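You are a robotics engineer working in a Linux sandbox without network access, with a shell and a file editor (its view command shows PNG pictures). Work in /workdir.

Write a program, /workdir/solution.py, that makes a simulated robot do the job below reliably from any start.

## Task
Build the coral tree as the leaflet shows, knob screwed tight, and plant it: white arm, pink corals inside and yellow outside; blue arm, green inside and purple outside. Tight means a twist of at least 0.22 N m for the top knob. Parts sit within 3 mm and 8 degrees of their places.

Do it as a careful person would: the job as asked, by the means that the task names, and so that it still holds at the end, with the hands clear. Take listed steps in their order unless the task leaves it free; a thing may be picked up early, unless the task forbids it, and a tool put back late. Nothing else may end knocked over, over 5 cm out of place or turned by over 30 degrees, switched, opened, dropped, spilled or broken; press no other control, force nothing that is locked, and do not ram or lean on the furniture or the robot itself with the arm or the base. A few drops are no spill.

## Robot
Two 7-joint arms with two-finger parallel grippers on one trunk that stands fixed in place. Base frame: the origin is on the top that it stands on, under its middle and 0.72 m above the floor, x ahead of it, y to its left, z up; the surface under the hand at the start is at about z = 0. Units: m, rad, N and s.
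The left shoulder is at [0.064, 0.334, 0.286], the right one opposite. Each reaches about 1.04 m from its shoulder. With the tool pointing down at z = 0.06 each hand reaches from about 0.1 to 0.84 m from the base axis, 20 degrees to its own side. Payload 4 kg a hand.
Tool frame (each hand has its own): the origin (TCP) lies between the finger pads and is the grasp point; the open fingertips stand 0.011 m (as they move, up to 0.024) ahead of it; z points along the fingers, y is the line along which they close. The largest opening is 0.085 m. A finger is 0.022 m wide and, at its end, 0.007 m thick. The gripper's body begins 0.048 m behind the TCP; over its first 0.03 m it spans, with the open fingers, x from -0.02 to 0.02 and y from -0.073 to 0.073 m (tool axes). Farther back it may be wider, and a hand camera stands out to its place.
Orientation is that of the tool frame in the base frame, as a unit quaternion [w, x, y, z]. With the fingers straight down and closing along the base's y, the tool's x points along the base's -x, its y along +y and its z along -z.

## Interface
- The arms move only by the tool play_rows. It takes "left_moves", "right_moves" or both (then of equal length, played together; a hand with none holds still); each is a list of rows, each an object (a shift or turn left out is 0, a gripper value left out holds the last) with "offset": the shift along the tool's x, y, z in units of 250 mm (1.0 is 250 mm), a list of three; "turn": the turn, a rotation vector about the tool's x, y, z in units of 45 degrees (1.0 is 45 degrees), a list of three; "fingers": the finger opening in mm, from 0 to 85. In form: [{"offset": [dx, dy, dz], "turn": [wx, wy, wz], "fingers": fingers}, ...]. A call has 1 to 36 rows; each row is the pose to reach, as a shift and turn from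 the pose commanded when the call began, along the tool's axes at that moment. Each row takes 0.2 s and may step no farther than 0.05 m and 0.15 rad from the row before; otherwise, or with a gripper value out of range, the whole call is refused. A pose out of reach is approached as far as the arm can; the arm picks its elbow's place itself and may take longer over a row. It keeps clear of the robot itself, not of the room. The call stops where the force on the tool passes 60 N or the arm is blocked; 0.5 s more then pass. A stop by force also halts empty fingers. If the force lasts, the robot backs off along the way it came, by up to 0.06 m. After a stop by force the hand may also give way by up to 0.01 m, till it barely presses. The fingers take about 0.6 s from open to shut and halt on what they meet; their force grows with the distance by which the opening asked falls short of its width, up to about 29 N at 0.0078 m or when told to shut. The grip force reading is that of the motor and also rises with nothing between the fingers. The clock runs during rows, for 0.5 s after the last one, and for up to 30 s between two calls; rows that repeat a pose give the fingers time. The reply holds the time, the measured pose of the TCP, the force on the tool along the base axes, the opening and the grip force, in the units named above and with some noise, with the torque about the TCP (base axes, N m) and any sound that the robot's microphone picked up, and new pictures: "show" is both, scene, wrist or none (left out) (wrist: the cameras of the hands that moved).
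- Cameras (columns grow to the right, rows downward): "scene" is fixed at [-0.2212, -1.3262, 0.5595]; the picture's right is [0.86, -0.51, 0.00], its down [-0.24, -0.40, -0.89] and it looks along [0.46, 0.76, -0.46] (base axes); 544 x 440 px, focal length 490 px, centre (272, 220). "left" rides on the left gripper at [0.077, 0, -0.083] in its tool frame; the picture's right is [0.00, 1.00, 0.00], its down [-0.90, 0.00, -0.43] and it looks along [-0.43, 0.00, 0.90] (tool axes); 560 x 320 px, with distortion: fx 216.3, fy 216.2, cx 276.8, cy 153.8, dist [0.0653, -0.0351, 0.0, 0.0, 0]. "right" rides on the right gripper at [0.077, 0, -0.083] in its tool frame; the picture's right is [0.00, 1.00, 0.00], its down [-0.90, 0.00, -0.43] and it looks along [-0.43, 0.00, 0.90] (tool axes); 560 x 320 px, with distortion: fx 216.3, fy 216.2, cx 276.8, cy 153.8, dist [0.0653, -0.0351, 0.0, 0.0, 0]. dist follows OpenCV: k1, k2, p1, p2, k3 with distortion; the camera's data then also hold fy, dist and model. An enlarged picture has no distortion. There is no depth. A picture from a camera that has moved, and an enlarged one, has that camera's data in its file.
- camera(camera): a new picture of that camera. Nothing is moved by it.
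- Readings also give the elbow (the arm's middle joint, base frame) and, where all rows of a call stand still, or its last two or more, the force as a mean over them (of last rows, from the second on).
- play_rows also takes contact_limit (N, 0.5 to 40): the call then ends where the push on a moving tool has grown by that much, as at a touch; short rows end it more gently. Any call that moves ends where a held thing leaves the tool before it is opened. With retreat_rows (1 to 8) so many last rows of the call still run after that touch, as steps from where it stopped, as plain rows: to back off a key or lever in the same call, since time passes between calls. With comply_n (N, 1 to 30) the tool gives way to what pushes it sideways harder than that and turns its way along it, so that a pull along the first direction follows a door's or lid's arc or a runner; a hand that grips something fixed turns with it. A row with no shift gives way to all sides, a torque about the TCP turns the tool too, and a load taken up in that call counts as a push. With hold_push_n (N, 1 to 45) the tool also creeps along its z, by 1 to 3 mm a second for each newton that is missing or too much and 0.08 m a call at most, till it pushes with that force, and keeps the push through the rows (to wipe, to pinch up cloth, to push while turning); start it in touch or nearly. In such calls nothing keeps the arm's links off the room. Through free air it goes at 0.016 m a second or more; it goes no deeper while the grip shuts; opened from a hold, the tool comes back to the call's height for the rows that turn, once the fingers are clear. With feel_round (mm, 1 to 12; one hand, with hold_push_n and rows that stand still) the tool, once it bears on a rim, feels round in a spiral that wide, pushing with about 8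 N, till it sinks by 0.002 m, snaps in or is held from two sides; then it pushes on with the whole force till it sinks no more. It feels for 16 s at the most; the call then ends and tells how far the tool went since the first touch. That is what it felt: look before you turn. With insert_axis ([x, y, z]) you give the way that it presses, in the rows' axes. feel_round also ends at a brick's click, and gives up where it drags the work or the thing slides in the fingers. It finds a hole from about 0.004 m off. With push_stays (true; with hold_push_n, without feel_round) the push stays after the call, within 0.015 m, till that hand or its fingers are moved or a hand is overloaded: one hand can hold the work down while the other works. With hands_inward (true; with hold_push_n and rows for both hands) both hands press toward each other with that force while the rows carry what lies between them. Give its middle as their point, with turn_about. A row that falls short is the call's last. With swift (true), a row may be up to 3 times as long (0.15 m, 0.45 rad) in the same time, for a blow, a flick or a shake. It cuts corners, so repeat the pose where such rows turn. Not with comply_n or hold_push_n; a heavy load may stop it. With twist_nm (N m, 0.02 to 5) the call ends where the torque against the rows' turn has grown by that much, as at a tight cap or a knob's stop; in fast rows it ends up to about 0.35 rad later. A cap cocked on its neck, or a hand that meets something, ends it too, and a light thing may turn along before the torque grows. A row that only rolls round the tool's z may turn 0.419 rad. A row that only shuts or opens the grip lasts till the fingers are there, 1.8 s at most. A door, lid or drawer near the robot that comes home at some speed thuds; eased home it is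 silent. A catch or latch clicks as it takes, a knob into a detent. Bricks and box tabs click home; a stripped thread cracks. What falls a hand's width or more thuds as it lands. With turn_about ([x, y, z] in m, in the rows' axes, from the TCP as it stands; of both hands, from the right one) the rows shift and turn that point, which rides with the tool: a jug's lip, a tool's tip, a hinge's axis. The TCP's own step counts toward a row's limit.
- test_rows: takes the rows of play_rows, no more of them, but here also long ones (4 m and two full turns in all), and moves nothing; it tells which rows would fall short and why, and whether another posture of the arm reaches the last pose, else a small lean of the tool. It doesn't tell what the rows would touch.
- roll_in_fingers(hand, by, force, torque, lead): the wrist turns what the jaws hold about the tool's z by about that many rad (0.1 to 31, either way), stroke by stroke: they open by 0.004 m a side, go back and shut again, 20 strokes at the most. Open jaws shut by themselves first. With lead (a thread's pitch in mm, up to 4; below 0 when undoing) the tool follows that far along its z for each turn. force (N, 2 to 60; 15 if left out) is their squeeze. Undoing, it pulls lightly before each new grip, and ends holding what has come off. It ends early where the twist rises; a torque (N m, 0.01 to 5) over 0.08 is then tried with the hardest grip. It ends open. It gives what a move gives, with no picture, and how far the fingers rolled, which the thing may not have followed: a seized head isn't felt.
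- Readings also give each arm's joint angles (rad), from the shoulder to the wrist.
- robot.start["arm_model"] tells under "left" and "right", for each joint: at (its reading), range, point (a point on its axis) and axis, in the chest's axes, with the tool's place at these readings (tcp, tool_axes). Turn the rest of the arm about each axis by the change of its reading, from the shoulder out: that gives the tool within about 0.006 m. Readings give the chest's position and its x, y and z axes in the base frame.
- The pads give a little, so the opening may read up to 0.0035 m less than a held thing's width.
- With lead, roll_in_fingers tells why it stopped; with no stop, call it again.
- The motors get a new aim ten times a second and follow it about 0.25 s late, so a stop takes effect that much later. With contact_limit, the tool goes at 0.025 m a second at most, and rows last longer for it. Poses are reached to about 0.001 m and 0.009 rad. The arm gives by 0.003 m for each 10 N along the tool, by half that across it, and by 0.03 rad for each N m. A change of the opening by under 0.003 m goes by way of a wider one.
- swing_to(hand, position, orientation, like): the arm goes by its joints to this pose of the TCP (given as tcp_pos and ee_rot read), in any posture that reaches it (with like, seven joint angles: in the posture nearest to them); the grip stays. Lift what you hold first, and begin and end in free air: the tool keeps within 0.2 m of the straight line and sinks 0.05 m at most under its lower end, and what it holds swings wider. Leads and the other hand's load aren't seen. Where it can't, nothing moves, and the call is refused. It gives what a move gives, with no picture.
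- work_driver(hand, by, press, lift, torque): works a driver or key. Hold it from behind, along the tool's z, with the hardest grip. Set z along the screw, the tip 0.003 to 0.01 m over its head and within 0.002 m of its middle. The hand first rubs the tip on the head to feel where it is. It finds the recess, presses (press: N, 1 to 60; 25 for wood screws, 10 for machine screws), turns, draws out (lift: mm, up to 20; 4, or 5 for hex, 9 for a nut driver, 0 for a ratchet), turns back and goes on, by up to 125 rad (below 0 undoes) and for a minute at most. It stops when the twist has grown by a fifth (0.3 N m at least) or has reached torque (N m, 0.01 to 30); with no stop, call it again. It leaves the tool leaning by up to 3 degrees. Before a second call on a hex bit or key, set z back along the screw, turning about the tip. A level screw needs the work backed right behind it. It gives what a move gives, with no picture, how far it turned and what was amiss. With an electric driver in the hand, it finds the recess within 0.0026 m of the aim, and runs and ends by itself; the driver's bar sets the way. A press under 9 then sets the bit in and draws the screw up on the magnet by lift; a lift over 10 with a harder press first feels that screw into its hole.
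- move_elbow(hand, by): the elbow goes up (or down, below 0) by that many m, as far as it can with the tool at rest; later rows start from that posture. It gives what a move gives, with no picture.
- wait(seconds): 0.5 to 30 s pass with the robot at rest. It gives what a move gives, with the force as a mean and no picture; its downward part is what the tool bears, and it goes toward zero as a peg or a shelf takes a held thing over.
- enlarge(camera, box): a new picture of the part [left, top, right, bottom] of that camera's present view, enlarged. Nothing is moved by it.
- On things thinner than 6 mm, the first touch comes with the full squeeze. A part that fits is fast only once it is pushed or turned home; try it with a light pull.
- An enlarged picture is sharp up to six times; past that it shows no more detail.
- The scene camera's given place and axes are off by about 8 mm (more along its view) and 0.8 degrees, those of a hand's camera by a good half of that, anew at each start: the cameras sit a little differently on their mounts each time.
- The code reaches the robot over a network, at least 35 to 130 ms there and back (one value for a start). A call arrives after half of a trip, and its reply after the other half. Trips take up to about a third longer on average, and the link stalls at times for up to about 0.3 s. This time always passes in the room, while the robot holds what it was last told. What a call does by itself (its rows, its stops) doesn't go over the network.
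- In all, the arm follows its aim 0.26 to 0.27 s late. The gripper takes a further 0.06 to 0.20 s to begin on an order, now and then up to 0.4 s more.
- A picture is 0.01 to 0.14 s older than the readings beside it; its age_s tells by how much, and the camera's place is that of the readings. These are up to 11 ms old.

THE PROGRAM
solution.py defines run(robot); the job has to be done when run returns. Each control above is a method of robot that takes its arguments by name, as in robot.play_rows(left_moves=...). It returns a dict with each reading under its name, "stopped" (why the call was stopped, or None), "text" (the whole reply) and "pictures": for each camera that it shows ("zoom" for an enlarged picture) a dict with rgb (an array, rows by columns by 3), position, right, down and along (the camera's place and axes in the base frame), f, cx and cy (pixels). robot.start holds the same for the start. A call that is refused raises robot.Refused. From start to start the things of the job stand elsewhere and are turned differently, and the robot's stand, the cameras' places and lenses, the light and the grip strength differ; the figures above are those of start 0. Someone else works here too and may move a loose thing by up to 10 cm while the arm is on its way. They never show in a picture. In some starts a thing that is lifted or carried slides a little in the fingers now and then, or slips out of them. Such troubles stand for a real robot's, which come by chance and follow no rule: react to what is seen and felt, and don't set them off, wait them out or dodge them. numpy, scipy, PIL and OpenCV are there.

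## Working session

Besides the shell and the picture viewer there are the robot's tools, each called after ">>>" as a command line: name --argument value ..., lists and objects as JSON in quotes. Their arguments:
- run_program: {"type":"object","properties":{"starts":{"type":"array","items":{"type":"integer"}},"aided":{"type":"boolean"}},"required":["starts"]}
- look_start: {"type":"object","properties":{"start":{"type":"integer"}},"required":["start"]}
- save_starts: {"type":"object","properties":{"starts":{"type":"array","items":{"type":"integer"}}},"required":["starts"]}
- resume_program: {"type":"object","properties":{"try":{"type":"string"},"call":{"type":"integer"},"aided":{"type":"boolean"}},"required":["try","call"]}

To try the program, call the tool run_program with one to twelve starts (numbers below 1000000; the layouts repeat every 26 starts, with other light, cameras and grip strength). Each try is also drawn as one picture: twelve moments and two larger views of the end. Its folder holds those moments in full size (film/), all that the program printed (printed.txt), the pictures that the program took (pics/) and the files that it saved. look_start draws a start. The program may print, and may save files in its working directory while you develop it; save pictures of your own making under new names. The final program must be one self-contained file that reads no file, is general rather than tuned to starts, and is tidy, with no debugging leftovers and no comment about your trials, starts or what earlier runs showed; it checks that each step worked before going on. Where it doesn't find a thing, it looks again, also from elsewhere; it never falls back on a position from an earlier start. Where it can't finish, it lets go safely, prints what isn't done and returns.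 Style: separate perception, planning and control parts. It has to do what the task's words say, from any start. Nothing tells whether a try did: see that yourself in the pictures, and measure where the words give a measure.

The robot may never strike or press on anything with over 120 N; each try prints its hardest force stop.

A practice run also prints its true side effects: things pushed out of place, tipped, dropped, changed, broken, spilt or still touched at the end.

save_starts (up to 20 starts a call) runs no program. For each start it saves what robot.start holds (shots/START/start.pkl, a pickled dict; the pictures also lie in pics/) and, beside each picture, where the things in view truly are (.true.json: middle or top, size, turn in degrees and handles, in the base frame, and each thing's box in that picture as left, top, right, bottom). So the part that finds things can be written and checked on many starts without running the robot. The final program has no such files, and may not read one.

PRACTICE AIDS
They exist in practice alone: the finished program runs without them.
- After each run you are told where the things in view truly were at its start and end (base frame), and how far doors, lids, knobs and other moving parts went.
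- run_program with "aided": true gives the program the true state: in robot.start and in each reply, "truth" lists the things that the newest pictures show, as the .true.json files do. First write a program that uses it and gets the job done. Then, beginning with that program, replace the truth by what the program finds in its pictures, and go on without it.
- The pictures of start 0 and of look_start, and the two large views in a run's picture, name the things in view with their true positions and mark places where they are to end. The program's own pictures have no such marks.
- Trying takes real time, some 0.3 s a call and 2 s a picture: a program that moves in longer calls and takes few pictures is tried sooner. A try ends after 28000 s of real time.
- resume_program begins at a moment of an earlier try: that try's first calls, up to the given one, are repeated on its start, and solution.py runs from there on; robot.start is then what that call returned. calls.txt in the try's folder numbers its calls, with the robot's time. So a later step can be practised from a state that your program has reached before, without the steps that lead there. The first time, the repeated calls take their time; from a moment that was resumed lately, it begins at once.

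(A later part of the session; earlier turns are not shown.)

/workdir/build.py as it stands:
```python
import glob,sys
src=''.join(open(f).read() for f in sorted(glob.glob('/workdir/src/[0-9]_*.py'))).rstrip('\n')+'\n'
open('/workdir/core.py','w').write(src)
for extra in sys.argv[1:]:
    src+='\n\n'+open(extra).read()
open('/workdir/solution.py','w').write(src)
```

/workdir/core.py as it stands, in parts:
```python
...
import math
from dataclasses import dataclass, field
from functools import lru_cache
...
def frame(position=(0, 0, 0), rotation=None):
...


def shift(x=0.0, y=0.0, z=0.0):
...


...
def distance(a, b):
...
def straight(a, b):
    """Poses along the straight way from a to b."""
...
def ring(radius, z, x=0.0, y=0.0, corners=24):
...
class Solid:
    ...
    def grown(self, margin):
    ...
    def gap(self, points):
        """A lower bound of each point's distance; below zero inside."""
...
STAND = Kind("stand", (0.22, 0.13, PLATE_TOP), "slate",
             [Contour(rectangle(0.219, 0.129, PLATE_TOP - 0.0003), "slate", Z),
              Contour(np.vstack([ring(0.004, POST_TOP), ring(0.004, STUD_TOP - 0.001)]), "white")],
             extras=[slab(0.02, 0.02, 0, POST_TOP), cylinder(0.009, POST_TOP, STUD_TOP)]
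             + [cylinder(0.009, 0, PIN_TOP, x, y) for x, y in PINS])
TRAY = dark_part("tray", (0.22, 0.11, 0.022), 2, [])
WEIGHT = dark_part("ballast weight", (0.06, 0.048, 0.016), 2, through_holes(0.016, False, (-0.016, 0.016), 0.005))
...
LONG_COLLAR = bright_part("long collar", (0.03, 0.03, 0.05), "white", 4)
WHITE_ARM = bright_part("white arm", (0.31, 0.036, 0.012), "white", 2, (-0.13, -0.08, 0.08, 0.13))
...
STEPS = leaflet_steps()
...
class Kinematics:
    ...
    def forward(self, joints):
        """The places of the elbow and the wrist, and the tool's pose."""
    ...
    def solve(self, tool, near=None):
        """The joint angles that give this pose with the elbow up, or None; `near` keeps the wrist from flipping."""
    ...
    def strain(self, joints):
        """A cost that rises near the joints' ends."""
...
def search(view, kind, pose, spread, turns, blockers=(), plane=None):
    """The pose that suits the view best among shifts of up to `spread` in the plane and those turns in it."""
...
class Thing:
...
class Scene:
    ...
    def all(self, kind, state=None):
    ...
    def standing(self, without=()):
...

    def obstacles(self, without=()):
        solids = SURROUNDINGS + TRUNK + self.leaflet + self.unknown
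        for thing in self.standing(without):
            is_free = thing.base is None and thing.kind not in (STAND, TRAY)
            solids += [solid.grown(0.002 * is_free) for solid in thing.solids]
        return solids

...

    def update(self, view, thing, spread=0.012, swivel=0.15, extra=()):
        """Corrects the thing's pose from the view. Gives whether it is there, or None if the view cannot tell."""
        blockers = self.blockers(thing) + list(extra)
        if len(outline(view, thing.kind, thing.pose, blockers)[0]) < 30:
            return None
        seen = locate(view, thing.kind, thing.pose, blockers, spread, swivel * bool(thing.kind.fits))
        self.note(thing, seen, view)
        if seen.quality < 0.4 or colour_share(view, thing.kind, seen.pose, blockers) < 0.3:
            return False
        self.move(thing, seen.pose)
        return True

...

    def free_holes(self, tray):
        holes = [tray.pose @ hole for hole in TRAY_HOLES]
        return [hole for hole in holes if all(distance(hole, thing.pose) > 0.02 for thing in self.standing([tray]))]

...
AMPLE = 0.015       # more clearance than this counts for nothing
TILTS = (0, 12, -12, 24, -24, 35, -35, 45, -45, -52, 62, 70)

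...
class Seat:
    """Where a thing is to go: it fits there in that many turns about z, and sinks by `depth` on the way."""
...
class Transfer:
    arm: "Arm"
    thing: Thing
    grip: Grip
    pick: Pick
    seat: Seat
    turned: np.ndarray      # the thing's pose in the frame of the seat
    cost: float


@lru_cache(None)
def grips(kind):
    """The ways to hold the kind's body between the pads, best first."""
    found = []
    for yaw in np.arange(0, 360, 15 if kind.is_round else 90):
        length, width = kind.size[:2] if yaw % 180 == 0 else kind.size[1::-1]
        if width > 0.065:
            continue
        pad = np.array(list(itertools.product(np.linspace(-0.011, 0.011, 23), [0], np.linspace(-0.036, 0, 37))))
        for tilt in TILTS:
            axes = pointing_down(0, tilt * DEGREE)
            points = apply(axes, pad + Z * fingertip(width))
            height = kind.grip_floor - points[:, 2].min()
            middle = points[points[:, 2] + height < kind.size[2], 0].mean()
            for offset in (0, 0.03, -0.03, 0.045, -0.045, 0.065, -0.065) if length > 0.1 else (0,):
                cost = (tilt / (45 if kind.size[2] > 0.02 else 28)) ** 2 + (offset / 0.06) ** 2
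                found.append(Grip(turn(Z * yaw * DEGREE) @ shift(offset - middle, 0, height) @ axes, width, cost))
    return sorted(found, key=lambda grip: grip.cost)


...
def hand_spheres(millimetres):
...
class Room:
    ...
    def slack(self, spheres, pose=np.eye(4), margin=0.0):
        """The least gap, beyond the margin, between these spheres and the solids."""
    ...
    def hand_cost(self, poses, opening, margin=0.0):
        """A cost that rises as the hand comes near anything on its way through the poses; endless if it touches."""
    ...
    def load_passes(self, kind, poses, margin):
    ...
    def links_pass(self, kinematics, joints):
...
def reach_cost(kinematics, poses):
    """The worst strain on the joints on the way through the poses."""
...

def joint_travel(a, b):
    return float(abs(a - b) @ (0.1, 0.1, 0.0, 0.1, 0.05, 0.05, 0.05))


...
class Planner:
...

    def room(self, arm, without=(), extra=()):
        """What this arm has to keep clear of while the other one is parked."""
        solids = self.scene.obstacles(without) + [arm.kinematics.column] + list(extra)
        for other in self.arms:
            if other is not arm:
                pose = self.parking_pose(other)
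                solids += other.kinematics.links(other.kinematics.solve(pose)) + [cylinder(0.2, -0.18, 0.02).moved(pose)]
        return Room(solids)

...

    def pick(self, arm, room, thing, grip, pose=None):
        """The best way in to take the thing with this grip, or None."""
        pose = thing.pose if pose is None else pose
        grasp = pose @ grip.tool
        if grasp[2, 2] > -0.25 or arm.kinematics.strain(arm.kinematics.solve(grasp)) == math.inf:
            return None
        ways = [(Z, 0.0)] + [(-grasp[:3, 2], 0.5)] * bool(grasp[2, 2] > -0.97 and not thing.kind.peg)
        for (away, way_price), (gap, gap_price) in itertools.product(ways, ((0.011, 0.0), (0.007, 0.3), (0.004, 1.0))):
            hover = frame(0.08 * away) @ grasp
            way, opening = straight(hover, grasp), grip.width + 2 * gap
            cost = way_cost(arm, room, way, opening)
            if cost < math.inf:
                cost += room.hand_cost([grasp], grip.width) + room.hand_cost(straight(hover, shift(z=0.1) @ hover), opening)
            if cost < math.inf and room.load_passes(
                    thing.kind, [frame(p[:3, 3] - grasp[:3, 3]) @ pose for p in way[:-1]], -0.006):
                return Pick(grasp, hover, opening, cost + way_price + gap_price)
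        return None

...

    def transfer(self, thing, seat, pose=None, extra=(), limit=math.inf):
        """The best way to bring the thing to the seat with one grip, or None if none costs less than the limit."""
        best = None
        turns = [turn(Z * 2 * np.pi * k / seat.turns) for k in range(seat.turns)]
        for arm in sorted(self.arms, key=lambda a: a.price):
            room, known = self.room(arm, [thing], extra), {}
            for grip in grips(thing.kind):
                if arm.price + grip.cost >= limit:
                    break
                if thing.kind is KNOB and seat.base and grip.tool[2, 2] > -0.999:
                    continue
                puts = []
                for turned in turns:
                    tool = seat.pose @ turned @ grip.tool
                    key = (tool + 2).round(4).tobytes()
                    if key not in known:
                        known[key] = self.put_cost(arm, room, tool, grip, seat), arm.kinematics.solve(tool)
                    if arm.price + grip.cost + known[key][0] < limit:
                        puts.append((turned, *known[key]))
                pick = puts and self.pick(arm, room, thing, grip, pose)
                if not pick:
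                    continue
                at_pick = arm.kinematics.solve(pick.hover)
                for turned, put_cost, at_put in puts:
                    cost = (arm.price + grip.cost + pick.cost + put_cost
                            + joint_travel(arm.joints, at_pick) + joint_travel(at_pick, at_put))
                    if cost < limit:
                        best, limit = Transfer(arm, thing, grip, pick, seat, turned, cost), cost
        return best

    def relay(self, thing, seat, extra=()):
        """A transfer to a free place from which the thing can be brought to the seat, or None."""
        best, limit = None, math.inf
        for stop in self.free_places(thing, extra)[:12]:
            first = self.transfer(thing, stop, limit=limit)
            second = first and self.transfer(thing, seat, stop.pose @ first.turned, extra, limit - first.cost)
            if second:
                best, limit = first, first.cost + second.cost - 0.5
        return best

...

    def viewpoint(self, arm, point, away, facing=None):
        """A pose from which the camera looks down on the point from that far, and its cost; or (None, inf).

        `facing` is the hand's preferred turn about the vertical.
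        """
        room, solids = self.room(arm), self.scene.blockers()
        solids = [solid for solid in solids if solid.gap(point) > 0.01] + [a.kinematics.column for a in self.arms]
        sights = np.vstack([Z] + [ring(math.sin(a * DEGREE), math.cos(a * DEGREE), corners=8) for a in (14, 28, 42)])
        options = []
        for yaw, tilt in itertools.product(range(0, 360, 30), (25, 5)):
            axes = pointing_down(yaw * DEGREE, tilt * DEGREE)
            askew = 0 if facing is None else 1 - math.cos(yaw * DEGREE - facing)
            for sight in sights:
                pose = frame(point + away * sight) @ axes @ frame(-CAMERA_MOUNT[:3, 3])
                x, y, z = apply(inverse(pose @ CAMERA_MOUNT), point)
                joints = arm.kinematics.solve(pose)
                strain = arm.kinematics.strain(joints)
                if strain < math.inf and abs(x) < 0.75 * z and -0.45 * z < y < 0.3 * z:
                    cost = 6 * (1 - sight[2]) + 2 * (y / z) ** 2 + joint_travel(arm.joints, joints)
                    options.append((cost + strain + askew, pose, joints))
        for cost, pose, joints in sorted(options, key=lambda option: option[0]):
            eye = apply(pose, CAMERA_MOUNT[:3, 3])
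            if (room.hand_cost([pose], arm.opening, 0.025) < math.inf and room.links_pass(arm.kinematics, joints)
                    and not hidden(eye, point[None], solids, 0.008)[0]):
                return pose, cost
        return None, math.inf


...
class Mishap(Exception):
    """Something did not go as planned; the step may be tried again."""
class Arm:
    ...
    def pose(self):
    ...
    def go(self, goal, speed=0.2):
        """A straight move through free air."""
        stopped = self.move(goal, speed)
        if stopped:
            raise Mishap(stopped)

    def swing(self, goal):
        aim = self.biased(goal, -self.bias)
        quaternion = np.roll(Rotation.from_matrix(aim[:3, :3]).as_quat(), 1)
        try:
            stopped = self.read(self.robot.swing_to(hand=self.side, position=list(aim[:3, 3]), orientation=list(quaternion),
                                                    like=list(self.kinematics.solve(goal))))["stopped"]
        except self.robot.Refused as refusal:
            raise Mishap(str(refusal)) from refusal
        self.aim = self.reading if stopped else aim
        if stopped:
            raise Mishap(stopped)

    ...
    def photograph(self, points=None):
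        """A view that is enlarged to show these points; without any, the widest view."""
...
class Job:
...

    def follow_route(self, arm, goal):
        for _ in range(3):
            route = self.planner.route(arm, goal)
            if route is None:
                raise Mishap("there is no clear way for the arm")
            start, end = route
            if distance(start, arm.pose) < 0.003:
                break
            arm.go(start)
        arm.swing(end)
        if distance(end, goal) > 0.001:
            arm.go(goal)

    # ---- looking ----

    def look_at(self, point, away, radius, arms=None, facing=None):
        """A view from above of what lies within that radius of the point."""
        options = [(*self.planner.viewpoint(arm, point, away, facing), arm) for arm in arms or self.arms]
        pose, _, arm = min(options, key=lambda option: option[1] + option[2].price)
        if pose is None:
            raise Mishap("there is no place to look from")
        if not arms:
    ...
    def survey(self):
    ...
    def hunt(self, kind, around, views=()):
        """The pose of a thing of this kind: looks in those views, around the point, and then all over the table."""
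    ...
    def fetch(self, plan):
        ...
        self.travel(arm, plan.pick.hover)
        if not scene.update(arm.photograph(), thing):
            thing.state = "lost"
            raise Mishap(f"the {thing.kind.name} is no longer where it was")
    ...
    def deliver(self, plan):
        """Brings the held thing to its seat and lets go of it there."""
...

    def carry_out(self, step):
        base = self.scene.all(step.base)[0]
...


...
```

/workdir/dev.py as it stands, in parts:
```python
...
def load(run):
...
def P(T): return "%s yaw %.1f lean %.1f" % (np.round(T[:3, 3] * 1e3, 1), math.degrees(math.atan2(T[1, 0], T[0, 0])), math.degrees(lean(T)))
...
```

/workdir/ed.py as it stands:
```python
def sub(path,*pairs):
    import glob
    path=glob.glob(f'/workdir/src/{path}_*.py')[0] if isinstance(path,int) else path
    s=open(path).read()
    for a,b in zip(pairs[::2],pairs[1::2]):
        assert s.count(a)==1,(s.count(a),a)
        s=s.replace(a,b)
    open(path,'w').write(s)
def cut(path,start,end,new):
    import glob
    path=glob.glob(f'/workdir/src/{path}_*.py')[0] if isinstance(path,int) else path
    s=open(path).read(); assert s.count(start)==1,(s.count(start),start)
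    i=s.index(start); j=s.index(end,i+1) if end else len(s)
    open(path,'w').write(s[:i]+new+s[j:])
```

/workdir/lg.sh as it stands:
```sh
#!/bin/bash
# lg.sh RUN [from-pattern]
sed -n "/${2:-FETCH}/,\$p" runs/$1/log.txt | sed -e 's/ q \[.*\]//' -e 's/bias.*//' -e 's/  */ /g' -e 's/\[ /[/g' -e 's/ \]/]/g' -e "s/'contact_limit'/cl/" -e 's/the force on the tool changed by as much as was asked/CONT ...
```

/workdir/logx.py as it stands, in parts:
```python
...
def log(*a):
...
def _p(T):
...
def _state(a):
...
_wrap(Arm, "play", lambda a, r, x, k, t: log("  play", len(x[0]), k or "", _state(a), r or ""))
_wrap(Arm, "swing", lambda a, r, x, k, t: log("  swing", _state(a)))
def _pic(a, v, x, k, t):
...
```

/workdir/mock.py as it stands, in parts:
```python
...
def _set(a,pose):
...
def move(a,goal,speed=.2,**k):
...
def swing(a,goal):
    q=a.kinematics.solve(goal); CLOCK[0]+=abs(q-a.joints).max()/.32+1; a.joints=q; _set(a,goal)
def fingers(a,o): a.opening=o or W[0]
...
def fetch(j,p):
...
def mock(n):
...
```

View /workdir/tmp/a.png

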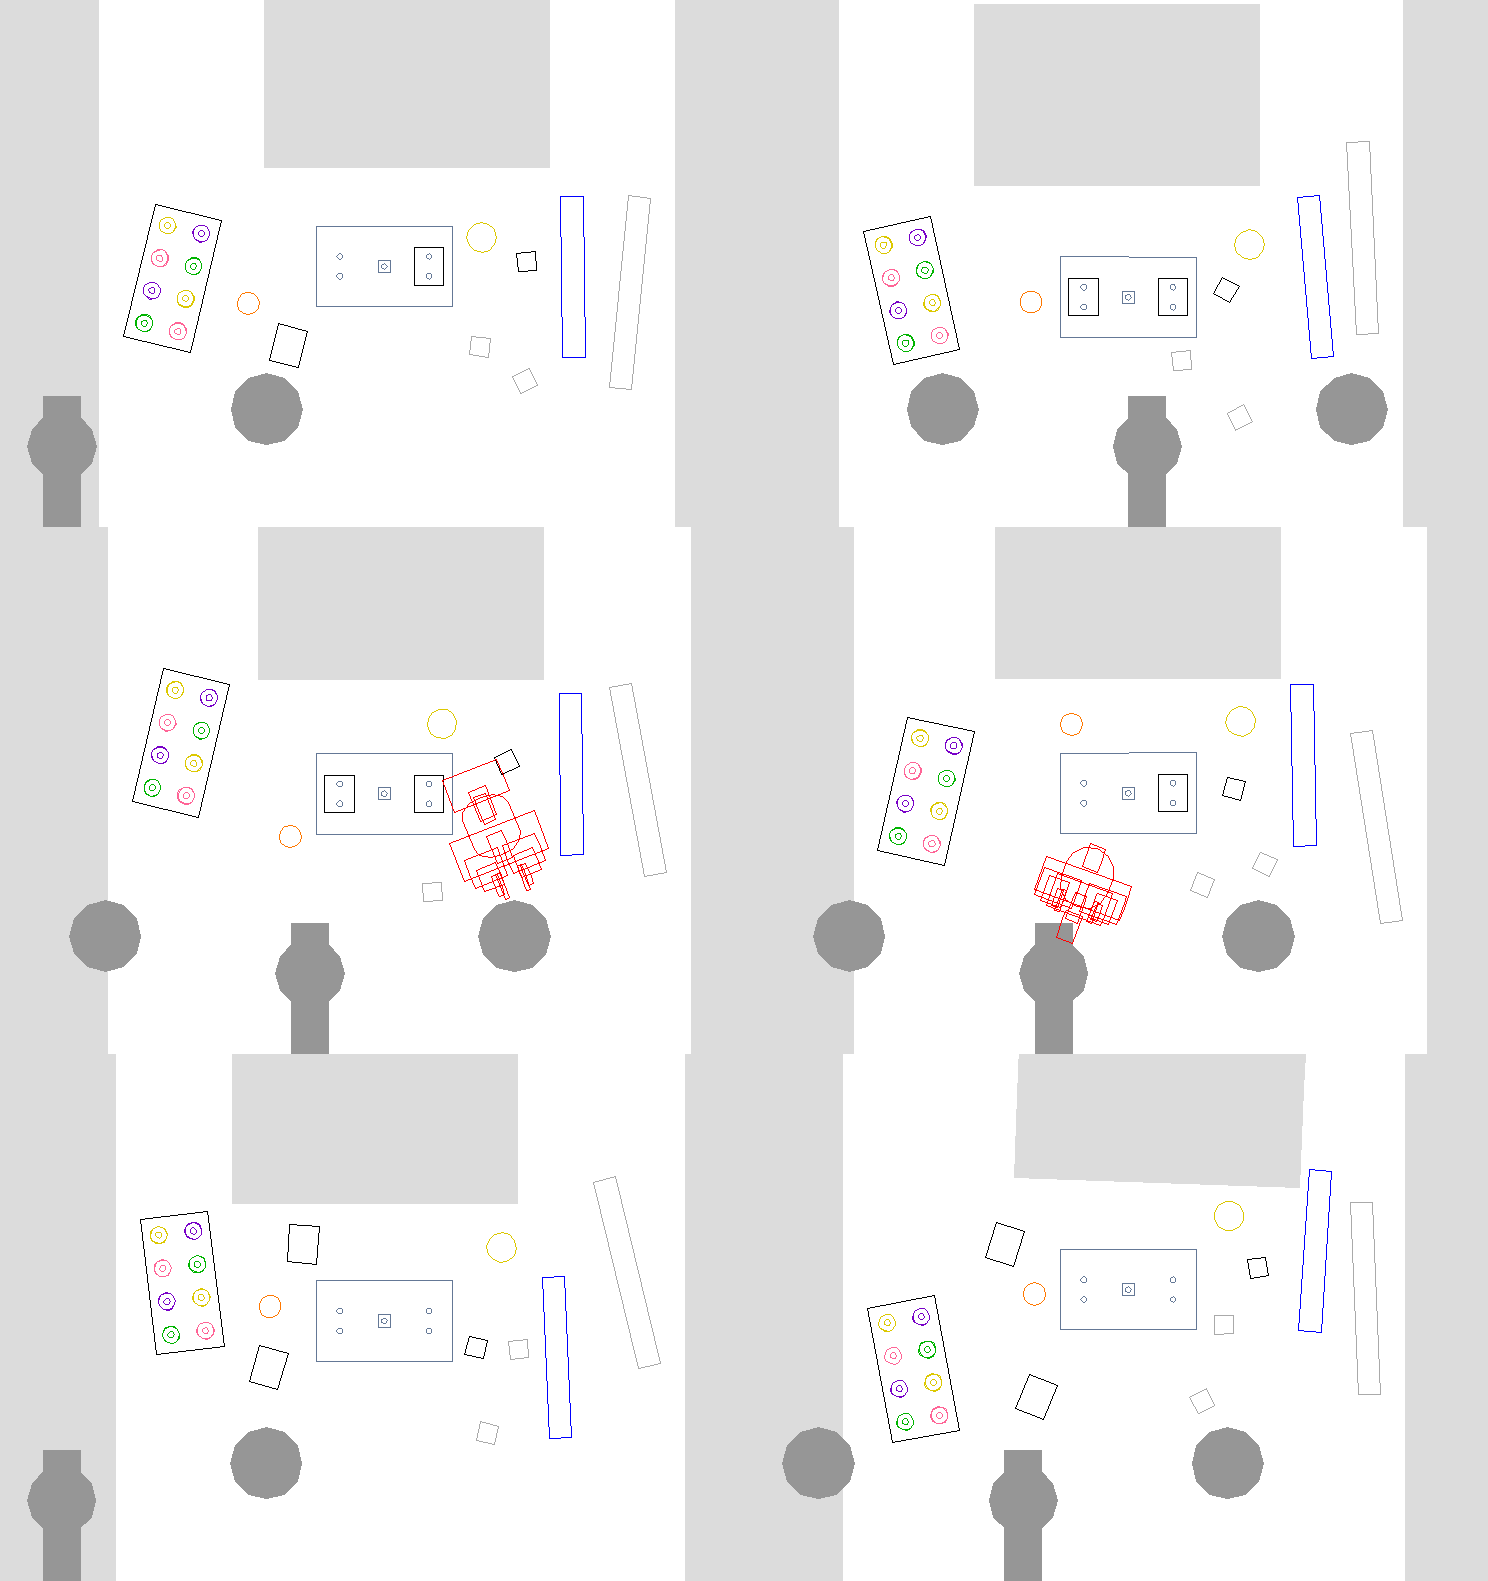

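```bash
cd /workdir; python - <<'E'
import glob,re,numpy as np
np.set_printoptions(precision=2,suppress=True)
R=[]
for f in glob.glob('runs/01*/log.txt'):
    prev=None
    for l in open(f):
        m=re.search(r'(play|swing).*#\d+ ([lr]) \[(.*?)\].* q \[(.*?)\]',l)
        if m:
            q=np.array(m[4].split(),float); p=np.array(m[3].split(),float)
            if m[1]=='swing' and prev and prev[0]==m[2]: R.append((abs(q-prev[1]).max(),f[5:17],prev[1],q,np.linalg.norm(p-prev[2])))
            prev=(m[2],q,p)
for r in sorted(R,key=lambda r:-r[0])[:8]: print(*r)
E
./lg.sh 015_start1 "FETCH ballast weight left" | cut -c1-170 | tail -22
```

```text
5.15 010_start3/l [-0.2   0.36 -0.03  1.35 -0.14  1.84  2.79] [ 0.77  0.08  0.01  1.94  0.07  1.18 -2.36] 258.2125868349566
4.43 010_start3/l [ 0.09  0.33  0.04  1.39  0.19  1.82 -2.67] [ 0.79  0.57 -0.04  0.97 -0.41  1.69  1.76] 499.29171833708597
4.43 015_start1/l [ 1.11  0.87  0.05  0.93  0.    1.41 -2.65] [ 0.77  0.81 -0.06  0.74 -0.38  1.68  1.78] 134.5469806424507
4.3999999999999995 012_start3/l [ 0.23  0.04  0.11  1.85  0.16  1.66 -2.76] [ 1.06  0.29 -0.01  1.49 -0.45  1.37  1.64] 477.4144949621869
4.16 011_start27/ [ 0.09  0.33  0.03  1.39  0.19  1.81 -2.67] [-1.47  0.4  -0.03  1.24 -0.42  1.45  1.49] 464.4948438895743
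4.16 011_start22/ [ 0.06  0.33 -0.01  1.39  0.19  1.82 -2.68] [-1.45  0.4  -0.02  1.25 -0.43  1.44  1.48] 458.647544417279
4.15 011_start13/ [ 0.11  0.33  0.05  1.39  0.18  1.81 -2.66] [-1.45  0.39 -0.01  1.26 -0.43  1.44  1.49] 457.7738852315627
4.15 013_start0/l [ 0.1   0.28  0.04  1.46  0.18  1.8  -2.67] [-1.45  0.4  -0.01  1.26 -0.43  1.44  1.48] 451.65248809233856
 101.1 FETCH ballast weight left tilt 24 off 0 gap 7 cost 6.01 (pick 1.73) from [214.2 -334.3 0.] yaw -15.6 lean 0.0 to [289.3 -448.4 12.] yaw 0.1 lean 0.0
 104.5 swing #40 r [178. -583.2 450.5] yaw -65.1 lean 179.8 err [-0.4 0.6 0.5] F [0.6 -0.5 -0.3] M [0.01 0. 0.01] op 72.1
 110.6 swing #41 l [350.2 -159.2 340.1] yaw -89.9 lean 155.0 err [0.1 -0.1 0.1] F [0.7 -0.9 0.2] M [-0.02 0.01 0.01] op 85.2
 112.4 play 6 #42 l [350.6 -158.9 163.5] yaw -89.8 lean 155.0 err [0.5 0.2 -0.] F [0.7 -0.1 -0.5] M [-0.04 0.01 -0.03] op 85.2 
 112.4 pic 13 etch/fetch/calibrate/look_at 
 112.4 pic 14 etch/fetch/calibrate/look_at 
 120.1 swing #45 l [315.4 -193.6 353.1] yaw -0.2 lean 155.3 err [0.2 0.3 -0.5] F [-0.1 0.3 -0.4] M [-0.02 -0.03 0.] op 85.2
 120.1 pic 15 etch/fetch/calibrate/look_at 
 124.8 swing #47 l [350. -200.3 174.2] yaw 90.0 lean 175.0 err [-0.1 0.2 0.] F [-0.6 -0.2 0.] M [-0.01 0. 0.] op 85.2
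 124.8 pic 16 etch/fetch/calibrate/look_at 
 138.4 swing #49 l [380.3 -175.9 303.] yaw -150.0 lean 154.9 err [0.1 0.6 -0.5] F [0.3 0.2 0.1] M [-0.02 0.05 -0.01] op 85.2
 138.4 pic 17 etch/fetch/calibrate/look_at 
 140.0 play 1 #51 l [380.7 -175.6 303.8] yaw -150.0 lean 154.8 err [0.4 0.7 0.4] F [0.17 -0.05 -0.15] M [0.01 0.01 0.] op 74.1 
 143.8 swing #52 l [214.9 -330.6 103.3] yaw -105.6 lean 155.9 err [-0.4 0.1 -0.1] F [-0.3 -0.2 0.4] M [-0.02 -0.02 -0.01] op 74.1
 143.8 pic 18 run/carry_out/_fetch/fetch 
 143.8 seen ballast weight q 0.77 sight 1.00 col 0.97 d [1.37 1.14 0.] tool [-1.34 -1.01 -0.59] rot [-0.37 0. 0.83]
```

```bash
cd /workdir; cat > t8.py <<'E'
from mock import *
def why(job,arm,thing,poses,opening):
    room=job.planner.room(arm,[thing]); k=arm.kinematics
    r=reach_cost(k,poses)
    if r==math.inf:
        q=[k.solve(p) for p in poses]; return 'reach'+str(next((x for x in q if k.strain(x)==math.inf),'flip'))
    return 'r%.1f slack %s links %s'%(r,[round(1e3*float(min(room.slack(s,p) for p in poses))) for s in hand_spheres(round(opening*1e3))],room.links_pass(k,k.solve(poses[-1])))
if __name__=='__main__':
    job=mock(0); job.carry_out(STEPS[0]); t=job.scene.all(WEIGHT,'loose')[0]
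    for a in job.arms:
        for g in grips(WEIGHT):
            T=t.pose@g.tool; w=why(job,a,t,straight(shift(z=.08)@T,T),g.width+.008)
            if not w.startswith('reach'): print(a.side,P(T),round(math.degrees(math.asin(g.tool[2,0]))),w)
    job=mock(8); job.carry_out(STEPS[0]); job.carry_out(STEPS[1]); t=job.scene.all(LONG_COLLAR,'loose')[0]
    for a in job.arms:
        for g in grips(LONG_COLLAR):
            T=job.scene.all(STAND)[0].pose@STEPS[2].seat@g.tool; w=why(job,a,t,straight(shift(z=.2)@T,T),g.width+.012)
            if abs(g.tool[2,0])>.7: print(a.side,P(T)[-22:],round(math.degrees(math.asin(g.tool[2,0]))),w)
E
python t8.py
```

```text
right [ 168.8 -366.8   25.5] yaw -14.1 lean 145.0 -35 r0.1 slack [3, -1, 9] links True
right [ 169.6 -366.9   24.6] yaw -14.1 lean 135.0 -45 r0.0 slack [2, -8, -8] links True
right [ 161.2 -370.5   22.9] yaw -104.1 lean 135.0 -45 r0.7 slack [-2, -20, -17] links True
right [ 169.9 -367.    23.6] yaw -14.1 lean 128.0 -52 r0.0 slack [2, -14, -13] links True
right [ 163.9 -359.7   22. ] yaw 75.9 lean 128.0 -52 r0.5 slack [-3, -26, -25] links True
right [ 161.2 -370.7   22. ] yaw -104.1 lean 128.0 -52 r0.3 slack [-3, -17, -14] links True
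left [ 162.5 -365.2   23.1] yaw -14.1 lean 180.0 0 r0.1 slack [3, 12, -15] links False
left [ 162.5 -365.2   20.6] yaw 75.9 lean 180.0 0 r0.1 slack [-3, -29, -31] links False
left [ 162.5 -365.2   23.1] yaw 165.9 lean 180.0 0 r0.1 slack [3, 12, -58] links False
left [ 162.5 -365.2   20.6] yaw -104.1 lean 180.0 0 r0.1 slack [-3, -29, -31] links False
left [ 160.1 -364.6   24.9] yaw -14.1 lean 168.0 12 r0.0 slack [3, 12, -39] links False
left [ 163.  -363.3   22.5] yaw 75.9 lean 168.0 -12 r0.0 slack [-3, -30, -32] links False
left [ 160.1 -364.6   24.9] yaw 165.9 lean 168.0 -12 r0.0 slack [3, 12, -73] links False
left [ 163.  -363.3   22.5] yaw -104.1 lean 168.0 12 r0.0 slack [-3, -30, -32] links False
left [ 157.9 -364.    25.7] yaw -14.1 lean 156.0 24 r0.0 slack [3, 0, -60] links False
left [ 163.5 -361.5   23.4] yaw 75.9 lean 156.0 -24 r0.0 slack [-2, -29, -31] links True
left [ 157.9 -364.    25.7] yaw 165.9 lean 156.0 -24 r0.0 slack [3, 0, -72] links False
left [ 163.5 -361.5   23.4] yaw -104.1 lean 156.0 24 r0.0 slack [-2, -29, -31] links True
left [ 156.3 -363.6   25.5] yaw -14.1 lean 145.0 35 r0.0 slack [3, -9, -70] links False
left [ 163.8 -360.3   23.5] yaw 75.9 lean 145.0 -35 r0.0 slack [-3, -29, -29] links True
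left [ 156.3 -363.6   25.5] yaw 165.9 lean 145.0 -35 r0.0 slack [3, -9, -70] links False
left [ 163.8 -360.3   23.5] yaw -104.1 lean 145.0 35 r0.0 slack [-3, -29, -29] links True
left [ 155.5 -363.4   24.6] yaw -14.1 lean 135.0 45 r0.0 slack [2, -15, -69] links False
left [ 163.9 -359.8   22.9] yaw 75.9 lean 135.0 -45 r0.0 slack [-3, -27, -27] links True
left [ 155.5 -363.4   24.6] yaw 165.9 lean 135.0 -45 r0.0 slack [2, -15, -69] links False
left [ 163.9 -359.8   22.9] yaw -104.1 lean 135.0 45 r0.0 slack [-3, -27, -27] links True
left [ 163.9 -359.7   22. ] yaw 75.9 lean 128.0 -52 r0.0 slack [-3, -26, -25] links True
left [ 155.1 -363.3   23.6] yaw 165.9 lean 128.0 -52 r0.0 slack [2, -18, -69] links False
left [ 155.6 -363.4   21.5] yaw -14.1 lean 118.0 62 r0.0 slack [2, -20, -73] links False
left [ 163.7 -360.4   20.3] yaw -104.1 lean 118.0 62 r0.0 slack [-3, -25, -22] links False
left [ 157.4 -363.9   19.4] yaw -14.1 lean 110.0 70 r0.0 slack [2, -19, -69] links False
left [ 163.2 -362.3   18.6] yaw -104.1 lean 110.0 70 r0.0 slack [-3, -24, -20] links False
right ] yaw -90.1 lean 135.0 45 reach[ 1.27  0.83 -0.    1.03  0.23  2.03 -2.82]
right ] yaw -90.1 lean 135.0 -45 reach[ 0.65  0.31 -0.    2.52  1.24 -0.64  2.72]
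right 5] yaw -0.1 lean 135.0 45 r0.0 slack [10, -2, -13] links False
right 5] yaw -0.1 lean 135.0 -45 r0.0 slack [10, -2, 9] links True
right 5] yaw 89.9 lean 135.0 45 reach[ 0.65  0.31 -0.    2.52  1.24 -0.64 -0.42]
right 5] yaw 89.9 lean 135.0 -45 reach[ 1.27  0.83 -0.    1.03  0.23  2.03  0.32]
right ] yaw 179.9 lean 135.0 45 r0.0 slack [10, -2, -13] links True
right ] yaw 179.9 lean 135.0 -45 r0.0 slack [10, -2, -10] links False
right ] yaw -90.1 lean 128.0 -52 reach[ 0.55  0.21 -0.    2.53  1.37 -0.75  2.63]
right 2] yaw -0.1 lean 128.0 -52 r0.0 slack [10, 2, 15] links False
right 2] yaw 89.9 lean 128.0 -52 reach[ 1.28  0.92 -0.    0.94  0.27  2.14  0.33]
right ] yaw 179.9 lean 128.0 -52 r0.0 slack [10, 2, -26] links False
right ] yaw -90.1 lean 118.0 62 reach[ 1.3   1.05 -0.    0.83  0.33  2.3  -2.79]
right 8] yaw -0.1 lean 118.0 62 reach[ 1.84  0.94 -0.    2.09  1.25  1.11 -3.03]
right 8] yaw 89.9 lean 118.0 62 reach[ 0.42  0.22 -0.    2.58  1.34 -0.97 -0.38]
right ] yaw 179.9 lean 118.0 62 r0.3 slack [10, 8, 14] links False
right ] yaw -90.1 lean 110.0 70 reach[ 1.3   1.15 -0.    0.75  0.38  2.42 -2.75]
right 4] yaw -0.1 lean 110.0 70 reach[ 1.88  0.95 -0.    2.07  1.22  1.26 -3.02]
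right 4] yaw 89.9 lean 110.0 70 reach[ 0.34  0.41 -0.    2.66  1.26 -1.2  -0.08]
right ] yaw 179.9 lean 110.0 70 r0.8 slack [10, 8, 15] links False
left ] yaw -90.1 lean 135.0 45 reach[ 0.4   0.06  0.    2.51 -1.34  0.73  2.31]
left ] yaw -90.1 lean 135.0 -45 r0.1 slack [10, -2, 9] links True
left 5] yaw -0.1 lean 135.0 45 reach[ 1.72  0.76  0.    2.34  1.39  0.79 -3.08]
left 5] yaw -0.1 lean 135.0 -45 r0.0 slack [10, -2, 9] links True
left 5] yaw 89.9 lean 135.0 45 r0.2 slack [10, -2, -13] links True
left 5] yaw 89.9 lean 135.0 -45 reach[ 0.4   0.06  0.    2.51 -1.34  0.73 -0.84]
left ] yaw 179.9 lean 135.0 45 r0.0 slack [10, -2, -13] links True
left ] yaw 179.9 lean 135.0 -45 r0.1 slack [10, -2, -10] links False
left ] yaw -90.1 lean 128.0 -52 r0.6 slack [10, 2, -2] links True
left 2] yaw -0.1 lean 128.0 -52 r0.0 slack [10, 2, 15] links False
left 2] yaw 89.9 lean 128.0 -52 reach[ 0.27  0.02  0.    2.52 -1.34  0.89 -0.78]
left ] yaw 179.9 lean 128.0 -52 r0.0 slack [10, 2, -26] links False
left ] yaw -90.1 lean 118.0 62 reach[ 0.11  0.2   0.    2.62 -1.51  1.07  2.78]
left 8] yaw -0.1 lean 118.0 62 reach[ 1.89  0.75  0.    2.3   1.21  1.11 -3.05]
left 8] yaw 89.9 lean 118.0 62 reach[ 1.27  0.9   0.    1.16  0.31  2.12 -2.83]
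left ] yaw 179.9 lean 118.0 62 r0.2 slack [10, 8, 14] links False
left ] yaw -90.1 lean 110.0 70 reach[ 0.02  0.41  0.    2.69 -1.57  1.22  3.09]
left 4] yaw -0.1 lean 110.0 70 reach[ 1.94  0.76  0.    2.28  1.17  1.26 -3.04]
left 4] yaw 89.9 lean 110.0 70 reach[ 1.28  0.99  0.    1.11  0.35  2.22 -2.82]
left ] yaw 179.9 lean 110.0 70 r0.6 slack [10, 8, 15] links False
```

```bash
cd /workdir; python - <<'E'
from ed import *
sub(1,"from dataclasses import","from contextlib import contextmanager\nfrom dataclasses import")
sub(4,'''    def update(self, view''','''    @contextmanager
    def supposing(self, poses):
        """For the time being, takes these things to be at those poses."""
        before = {thing: thing.pose for thing in poses}
        for thing in poses:
            thing.pose = poses[thing]
        yield
        for thing in poses:
            thing.pose = before[thing]

    def update(self, view''')
sub(5,"TILTS = (0, 12, -12, 24, -24, 35, -35, 45, -45, -52, 62, 70)","""EASY = 3.5          # a plan that costs less than this is taken without a look at roundabout ones
TILTS = (0, 12, -12, 22, -22, 30, -30, 38, -38, 48, -48, -53, 62, 70)
UPWARD = np.vstack([Z, ring(0.6, 0.8, corners=8), ring(0.98, 0.2, corners=8)])""",
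'''            for offset in (0, 0.03, -0.03, 0.045, -0.045, 0.065, -0.065) if length > 0.1 else (0,):
                cost = (tilt / (45 if kind.size[2] > 0.02 else 28)) ** 2 + (offset / 0.06) ** 2
''','''            offsets = (0, 0.03, -0.03, 0.045, -0.045, 0.065, -0.065) if length > 0.1 else (0,)
            for offset in offsets + (math.copysign(0.003, tilt),) * (abs(tilt) > 45 and not kind.is_round):
                cost = (tilt / (60 if kind.size[2] > 0.03 else 32)) ** 2 + (5 * offset / length) ** 2
''',
'''    def room(self, arm, without=(), extra=()):''','''    def room(self, arm, without=()):''',
" + [arm.kinematics.column] + list(extra)"," + [arm.kinematics.column]",
'''    def pick(self, arm, room, thing, grip, pose=None):
        """The best way in to take the thing with this grip, or None."""
        pose = thing.pose if pose is None else pose
        grasp = pose @ grip.tool
''','''    def pick(self, arm, room, thing, grip):
        """The best way in to take the thing with this grip, or None."""
        pose, grasp = thing.pose, thing.pose @ grip.tool
''',
'''                cost += room.hand_cost([grasp], grip.width) + room.hand_cost(straight(hover, shift(z=0.1) @ hover), opening)
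''','''                cost += room.hand_cost([grasp], grip.width) + min(room.hand_cost([shift(z=0.06) @ hover], opening), 1.5)
''',
"def transfer(self, thing, seat, pose=None, extra=(), limit=math.inf):","def transfer(self, thing, seat, limit=math.inf):",
"self.room(arm, [thing], extra), {}","self.room(arm, [thing]), {}",
"self.pick(arm, room, thing, grip, pose)","self.pick(arm, room, thing, grip)",
'''    turned: np.ndarray      # the thing's pose in the frame of the seat
    cost: float
''','''    turned: np.ndarray      # the thing's pose in the frame of the seat
    cost: float             # with that of the transfers that have to follow

    @property
    def outcome(self):
        return {self.thing: self.seat.pose @ self.turned}
''')
cut(5,"    def relay(self","    def viewpoint(",'''    def via_free_place(self, thing, then, limit, later=None):
        """The best transfer of the thing to a free place, given the plan that `then(limit)` makes afterwards.

        `later` tells where other things will be by that time.
        """
        best, later = None, later or {}
        for stop in self.free_places(thing, later)[:14]:
            first = self.transfer(thing, stop, limit - 0.5)
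            if first:
                with self.scene.supposing({**later, **first.outcome}):
                    second = then(limit - 0.5 - first.cost)
                if second:
                    first.cost += second.cost + 0.5
                    best, limit = first, first.cost - 0.3
        return best

    def relay(self, thing, seat, limit=math.inf, later=None):
        """The first of two transfers that bring the thing to the seat, or None."""
        return self.via_free_place(thing, lambda rest: self.transfer(thing, seat, rest), limit, later)

    def make_way(self, thing, seat, limit=math.inf):
        """A transfer of another part that stands in the way, or None."""
        def then(rest):
            return self.transfer(thing, seat, rest) or (rest == math.inf and self.relay(thing, seat))

        def nearness(other):
            return min(distance(other.pose, thing.pose), distance(other.pose, seat.pose))

        for other in sorted(self.scene.lying_about([thing]), key=nearness)[:4]:
            with self.scene.supposing({other: shift(z=-1)}):
                helps = then(limit - 1)
            plan = helps and self.via_free_place(other, then, limit)
            if plan:
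                return plan
        return None

    def next_transfer(self, things, seat):
        """The first transfer of the best way to get one of the things to the seat, or None."""
        best = None
        for way in (self.transfer, self.relay, self.make_way):
            for thing in things:
                best = way(thing, seat, best.cost if best else math.inf) or best
            if best and best.cost < EASY:
                break
        return best

    def seat(self, step):
        base = self.scene.all(step.base)[0]
        return Seat(base.pose @ step.seat, step.kind.fits or 24, step.depth, base)

    def forestall(self, steps):
        """A transfer that takes a part out of where the tree will close in on it during these steps, or None."""
        later = {}
        for step in steps:
            seat = self.seat(step)
            thing = next(thing for thing in self.scene.all(step.kind, "loose") if thing not in later)
            if any(solid.gap(thing.middle) < 0.15 for other in later for solid in Thing(other.kind, later[other]).solids):
                with self.scene.supposing(later):
                    plan = self.transfer(thing, seat, EASY) or self.next_transfer([thing], seat)
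                early = (not plan or plan.cost > EASY) and self.relay(thing, seat, plan.cost - 0.5 if plan else math.inf, later)
                if early:
                    return early
            later[thing] = seat.pose
        return None

    def free_places(self, thing, later):
        """Seats for a short stop, those with most room and in easy reach first."""
        if thing.kind.peg:
            tray = self.scene.all(TRAY)[0]
            return [Seat(hole, 24, thing.kind.peg, tray) for hole in self.scene.free_holes(tray, thing)]
        places = np.array(list(itertools.product(np.arange(0.1, 0.5, 0.02), np.arange(*self.scene.span, 0.02), [0.0])))
        solids = self.scene.obstacles([thing])[1:] + self.scene.fixtures
        solids += [solid for other in later for solid in Thing(other.kind, later[other]).solids]
        room = np.min([solid.gap(places + Z * max(solid.low[2], 0)) for solid in solids], axis=0) - thing.kind.radius
        out = np.min([np.linalg.norm((places - arm.kinematics.shoulder)[:, :2], axis=1) for arm in self.arms], axis=0)
        merit = np.minimum(room, 0.05) + 0.5 * np.minimum(out, 0.3) - 0.03 * np.linalg.norm(places - thing.middle, axis=1)
        chosen = []
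        for k in np.argsort(-merit):
            if room[k] > 0.012 and all(np.linalg.norm(places[k] - other) > 0.06 for other in chosen):
                chosen.append(places[k])
        return [Seat(frame(place), 24) for place in chosen]

    @staticmethod
    def passage_cost(arm, room, poses, margin=0.0):
        """The cost of taking the hand, as it is and with its load, through these poses."""
        if arm.load and not room.load_passes(arm.load.kind, [pose @ arm.in_hand for pose in poses], margin):
            return math.inf
        return room.hand_cost(poses, arm.opening, margin)

    def ladder(self, arm, room, pose):
        """Poses that lead step by step from this one up into open air."""
        def cost(way):
            after = frame(0.04 * way) @ rungs[-1]
            return (reach_cost(arm.kinematics, [after]) + 1.5 * (1 - way[2])
                    + min(self.passage_cost(arm, room, straight(rungs[-1], after)[1:]), 5)
                    + self.passage_cost(arm, room, straight(rungs[-1], after)[1:], -0.003)
                    + min(self.passage_cost(arm, room, [after], 0.015), 1))

        rungs = [pose]
        while rungs[-1][2, 3] < 0.44 and len(rungs) < 14:
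            way = Z if cost(Z) < 0.3 else min(UPWARD, key=cost)
            if cost(way) == math.inf:
                break
            rungs.append(frame(0.04 * way) @ rungs[-1])
        return rungs

    def route(self, arm, goal, floor=0.0):
        """The lowest clear way to the goal: poses to climb through, and after a swing those to come down through."""
        room, kinematics = self.room(arm), arm.kinematics
        ladders = [self.ladder(arm, room, pose) for pose in (arm.pose, goal)]
        ends = [[rungs[:k + 1] for k, rung in enumerate(rungs) if rung[2, 3] > floor or rung is rungs[-1]] for rungs in ladders]
        for up, down in sorted(itertools.product(*ends), key=lambda pair: len(pair[0]) + len(pair[1])):
            first, last = arm.joints if len(up) == 1 else kinematics.solve(up[-1]), kinematics.solve(down[-1])
            if last is None:
                continue
            postures = np.linspace(first, last, 3 + int(abs(last - first).max() / 0.06))[1:-1]
            if (self.passage_cost(arm, room, [kinematics.forward(joints)[2] for joints in postures], 0.018) < math.inf
                    and all(room.links_pass(kinematics, joints) for joints in postures[::2])):
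                return bends(up), bends(down)[::-1]
        return None

''')
sub(5,'''def joint_travel(''','''def bends(poses):
    """The first and the last of these evenly spaced poses, and those at which their way bends."""
    return [pose for k, pose in enumerate(poses)
            if k in (0, len(poses) - 1) or not np.allclose(poses[k - 1] + poses[k + 1], 2 * pose)]


def joint_travel(''')
sub(4,'''    def obstacles(self''','''    def lying_about(self, without=()):
        """The parts that lie on the table by themselves."""
        return [thing for thing in self.standing(without) if thing.base is None and thing.kind not in (STAND, TRAY)]

    def obstacles(self''','''            is_free = thing.base is None and thing.kind not in (STAND, TRAY)
            solids += [solid.grown(0.002 * is_free) for solid in thing.solids]
''','''            solids += [solid.grown(0.002) for solid in thing.solids] if thing in self.lying_about() else thing.solids
''','def free_holes(self, tray):','def free_holes(self, tray, coral):','self.standing([tray]))]','self.standing([tray, coral]))]')
sub(6,'''    def swing(self, goal):
''','''    def swing(self, goal):
        """Goes to the goal by the joints. Gives whether the robot found a way."""
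''','''        except self.robot.Refused as refusal:
            raise Mishap(str(refusal)) from refusal
''','''        except self.robot.Refused:
            return False
''','''        if stopped:
            raise Mishap(stopped)

    def feel''','''        if stopped:
            raise Mishap(stopped)
        return True

    def feel''')
cut(7,"    def follow_route(","    # ---- looking",'''    def follow_route(self, arm, goal):
        for floor in (0.0, 0.2, 0.3, 0.4):
            route = self.planner.route(arm, goal, floor)
            if route is None:
                break
            up, down = route
            for pose in up[1:]:
                arm.go(pose)
            if arm.swing(down[0]):
                for pose in down[1:]:
                    arm.go(pose)
                return
        raise Mishap("there is no clear way for the arm")

''')
sub(7,'''        if not scene.update(arm.photograph(), thing):
''','''        view = arm.photograph()
        if thing.base:
            scene.update(view, thing.base)
            before = thing.pose
            scene.update(arm.photograph(thing.middle + ring(0.05, 0)), thing, 0.003)
            scene.move(thing, before)
        elif not scene.update(view, thing):
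''')
cut(7,"    def carry_out(",None,'''    def make(self, plan):
        self.fetch(plan)
        self.deliver(plan)

    def carry_out(self, step):
        """Does one step of the leaflet."""
        scene, planner = self.scene, self.planner
        ahead = [later for later in STEPS[STEPS.index(step):] if later.base is STAND]
        for _ in range(10):
            for thing in [thing for thing in scene.things if thing.state == "lost"]:
                scene.move(thing, self.hunt(thing.kind, thing.middle))
                thing.state = "loose"
            plan = step.kind is WHITE_ARM and planner.forestall(ahead)
            plan = plan or planner.next_transfer(scene.all(step.kind, "loose"), planner.seat(step))
            if not plan:
                raise Mishap(f"no hand can bring the {step.kind.name} to its place")
            try:
                self.make(plan)
            except Mishap:
                if plan.arm.load:
                    raise
            if plan.thing.state == "fitted":
                return
        raise Mishap("too many attempts")


def run(robot):
    job = Job(robot)
    job.survey()
    for step in STEPS:
        job.carry_out(step)
''')
sub('mock.py',"a.joints=q; _set(a,goal)","a.joints=q; _set(a,goal); return True")
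sub('logx.py','log("  swing", _state(a)))','log("  swing", _state(a), "" if r else "!! REFUSED " + _p(x[0])))')
E
python build.py logx.py; (python mock.py 0 1 3 4 7 > tmp/m1 & python mock.py 8 13 15 19 22 > tmp/m2; wait; cat tmp/m1 tmp/m2 | sed 's/ g11//g; s/ o-\?0 / /g; s/t-0/t0/g')
```

```text
0 cpu 25 sim 489 bal:r t-12 c1.4 | bal*RELAY:r t-30 o-6 g4 c6.9 | bal:r t0 c1.9 | lon:r t62 o-6 c2.1 | whi:r t-22 o50 c1.5 | lon:r t-48 o-8 c2.0 | blu:r t-12 o-33 c1.0 | sho:r t0 c0.8 | num:r t-12 o2 c0.5 | top*RELAY:r t-22 o3 c2.7 | top:r t0 c0.3 | pin:r t-12 o-2 c1.6 | pin:r t-22 o-3 c2.9 | yel:r t-12 o-1 c0.8 | yel:r t-12 c1.7 | gre:r t-12 o-2 c0.9 | gre:r t-12 o-2 c1.4 | pur:r t0 c0.4 | pur:r t12 o1 c0.6
1 cpu 13 sim 468 bal:r t-12 c0.6 | bal*RELAY:r t-22 o-4 c5.4 | bal:l t30 c3.7 | lon:r t-48 o-8 c3.0 | whi:r t-22 o-50 c1.4 | lon:r t48 c2.0 | blu:r t12 o33 c0.9 | sho:r t-30 c2.4 | num:r t0 c0.3 | top:r t0 c2.2 | pin:r t-12 o2 c1.4 | pin:r t-12 o2 c1.5 | yel:r t0 c0.4 | yel:r t-12 c1.5 | gre:r t0 c0.4 | gre:r t-12 o2 c1.0 | pur:r t0 c0.6 | pur:r t0 c0.4
3 cpu 10 sim 474 bal:l t-12 c2.9 | bal:r t-22 c2.0 | lon:r t-48 o8 c1.9 | whi:r t-22 o50 c1.4 | lon:l t48 c3.4 | blu:r t-12 o33 c2.0 | sho:r t-12 c0.9 | num:r t0 c0.3 | top:r t0 c0.2 | pin:r t-22 o2 c1.3 | pin:r t-12 o-2 c1.6 | yel:r t12 c1.1 | yel:r t-12 o2 c1.0 | gre:r t0 c0.4 | gre:r t0 c0.5 | pur:r t0 c0.5 | pur:r t0 c0.5
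4 cpu 20 sim 484 bal:r t0 c2.7 | bal*RELAY:r t22 o-4 c2.3 | bal:r t-12 c0.6 | lon:r t-48 o8 c1.9 | sho*RELAY:r t-12 c2.1 | whi:r t-22 o50 c1.3 | lon:r t-48 c3.0 | blu:r t-12 o33 c1.0 | sho:r t0 c0.9 | num:r t0 c0.3 | top:r t0 c0.3 | pin:r t-22 o2 c1.2 | pin:r t-12 o-2 c1.6 | yel:r t0 c1.0 | yel:r t12 o1 c0.9 | gre:r t0 c0.3 | gre:r t0 c0.5 | pur:r t0 c0.4 | pur:r t0 c0.5
7 cpu 44 sim 514 bal:r t-12 c1.9 | bal*RELAY:r t-30 o-6 c8.2 | bal*RELAY:r t0 c5.5 | bal:l t-22 c4.7 | lon:r t-48 o-8 c3.0 | lon*RELAY:r t-12 c2.6 | whi:r t-22 o-35 c1.5 | lon:r t-48 o-8 c1.8 | blu:r t-12 o-33 c1.0 | sho:r t-12 o-3 c0.8 | num:r t0 c0.2 | top:r t0 c0.7 | pin:r t-12 o2 c1.4 | pin:r t-12 o2 c2.2 | yel:r t0 c0.4 | yel:r t-12 c1.8 | gre:r t0 c0.5 | gre:r t-12 o2 c1.3 | pur:r t0 c0.4 | pur:r t12 c0.6
8 cpu 103 sim 501 bal:l t-12 c2.9 | bal:r t0 c2.5 | lon*RELAY:r t12 o2 c2.9 | lon:r t-48 o8 c2.0 | sho*RELAY:r t-12 c2.0 | top*RELAY:r t0 c0.9 | whi:r t-22 o50 c1.5 | lon*RELAY:r t-30 o4 c3.5 | lon:r t-48 o-8 c2.4 | blu:r t-12 o33 c1.1 | sho:r t22 c1.1 | num:r t0 c0.3 | top:r t0 c0.3 | pin:r t-12 o2 c2.0 | pin:l t-12 o2 c2.7 | yel:l t0 c0.7 | yel:r t12 o-1 c2.1 | gre:r t12 o-2 c1.1 | FAIL green coral Mishap('no hand can bring the green coral to its place') ['<module>', 'carry_out']
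13 cpu 26 sim 547 bal:r t-12 c0.8 | bal*RELAY:r t-30 o6 c5.1 | bal:r t0 c1.9 | lon:r t-48 c2.6 | whi:r t-22 o-50 c1.4 | lon:r t-48 o-8 c1.9 | blu:r t-12 o33 c1.0 | sho:r t0 c0.8 | num:r t0 c0.3 | top*RELAY:r t-22 o1 c1.3 | top:r t0 c0.3 | pin:r t-12 o2 c1.7 | pin:l t-22 o3 c5.6 | yel:r t-12 o2 c2.0 | yel:l t12 c2.6 | gre:r t-12 o2 c2.8 | gre:r t-30 o-3 c2.2 | pur:r t12 o1 c0.8 | pur:r t-22 o2 c1.2
15 cpu 32 sim 500 bal:r t-12 c1.0 | bal*RELAY:r t-22 o-4 c4.1 | bal:r t0 c1.9 | lon:r t-48 o-8 c2.3 | lon*RELAY:r t-12 o2 c2.7 | whi:r t-22 o50 c1.5 | lon:r t-48 c1.9 | blu:r t-12 o-33 c1.0 | sho:r t0 c0.8 | num:r t0 c0.3 | top*RELAY:r t22 o2 c1.5 | top:r t0 c0.3 | pin:r t-12 o-2 c1.6 | pin:r t-12 o-2 c1.4 | yel:r t-12 c0.8 | yel:r t0 c1.1 | gre:r t0 c0.3 | gre:r t0 c0.5 | pur:r t0 c0.3 | pur:r t0 c0.6
19 cpu 34 sim 480 bal:r t-12 c1.1 | bal:r t-12 c0.8 | lon:r t-48 o8 c2.4 | top*RELAY:r t-12 o1 c1.1 | whi:r t-22 o50 c1.4 | lon*RELAY:r t-30 o4 c3.6 | lon:r t48 o-8 c2.0 | blu:r t-12 o-33 c1.2 | sho:r t0 c0.8 | num:r t0 c0.4 | top:r t0 c0.3 | pin:r t-12 o-2 c1.1 | pin:r t-12 o2 c1.5 | yel:r t0 c0.6 | yel:r t12 o-2 c1.0 | gre:r t0 c0.3 | gre:r t0 c0.5 | pur:r t0 c0.4 | pur:r t0 c0.5
22 cpu 26 sim 511 bal:r t-12 c1.2 | bal*RELAY:r t-22 o4 c5.3 | bal:l t-22 c3.1 | lon:r t-48 c2.8 | top*RELAY:r t-22 o3 c1.5 | whi:r t-22 o-35 c1.7 | lon:r t62 o-6 c2.0 | blu:r t12 o-33 c1.1 | sho:r t12 o3 c0.8 | num:r t0 c0.3 | top:r t0 c0.3 | pin:r t-12 o2 c1.5 | pin:r t-12 o2 c2.2 | yel:r t0 c0.4 | yel:r t-12 c1.8 | gre:r t0 c0.5 | gre:r t-12 o2 c1.3 | pur:r t0 c0.4 | pur:r t12 o1 c0.6
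```

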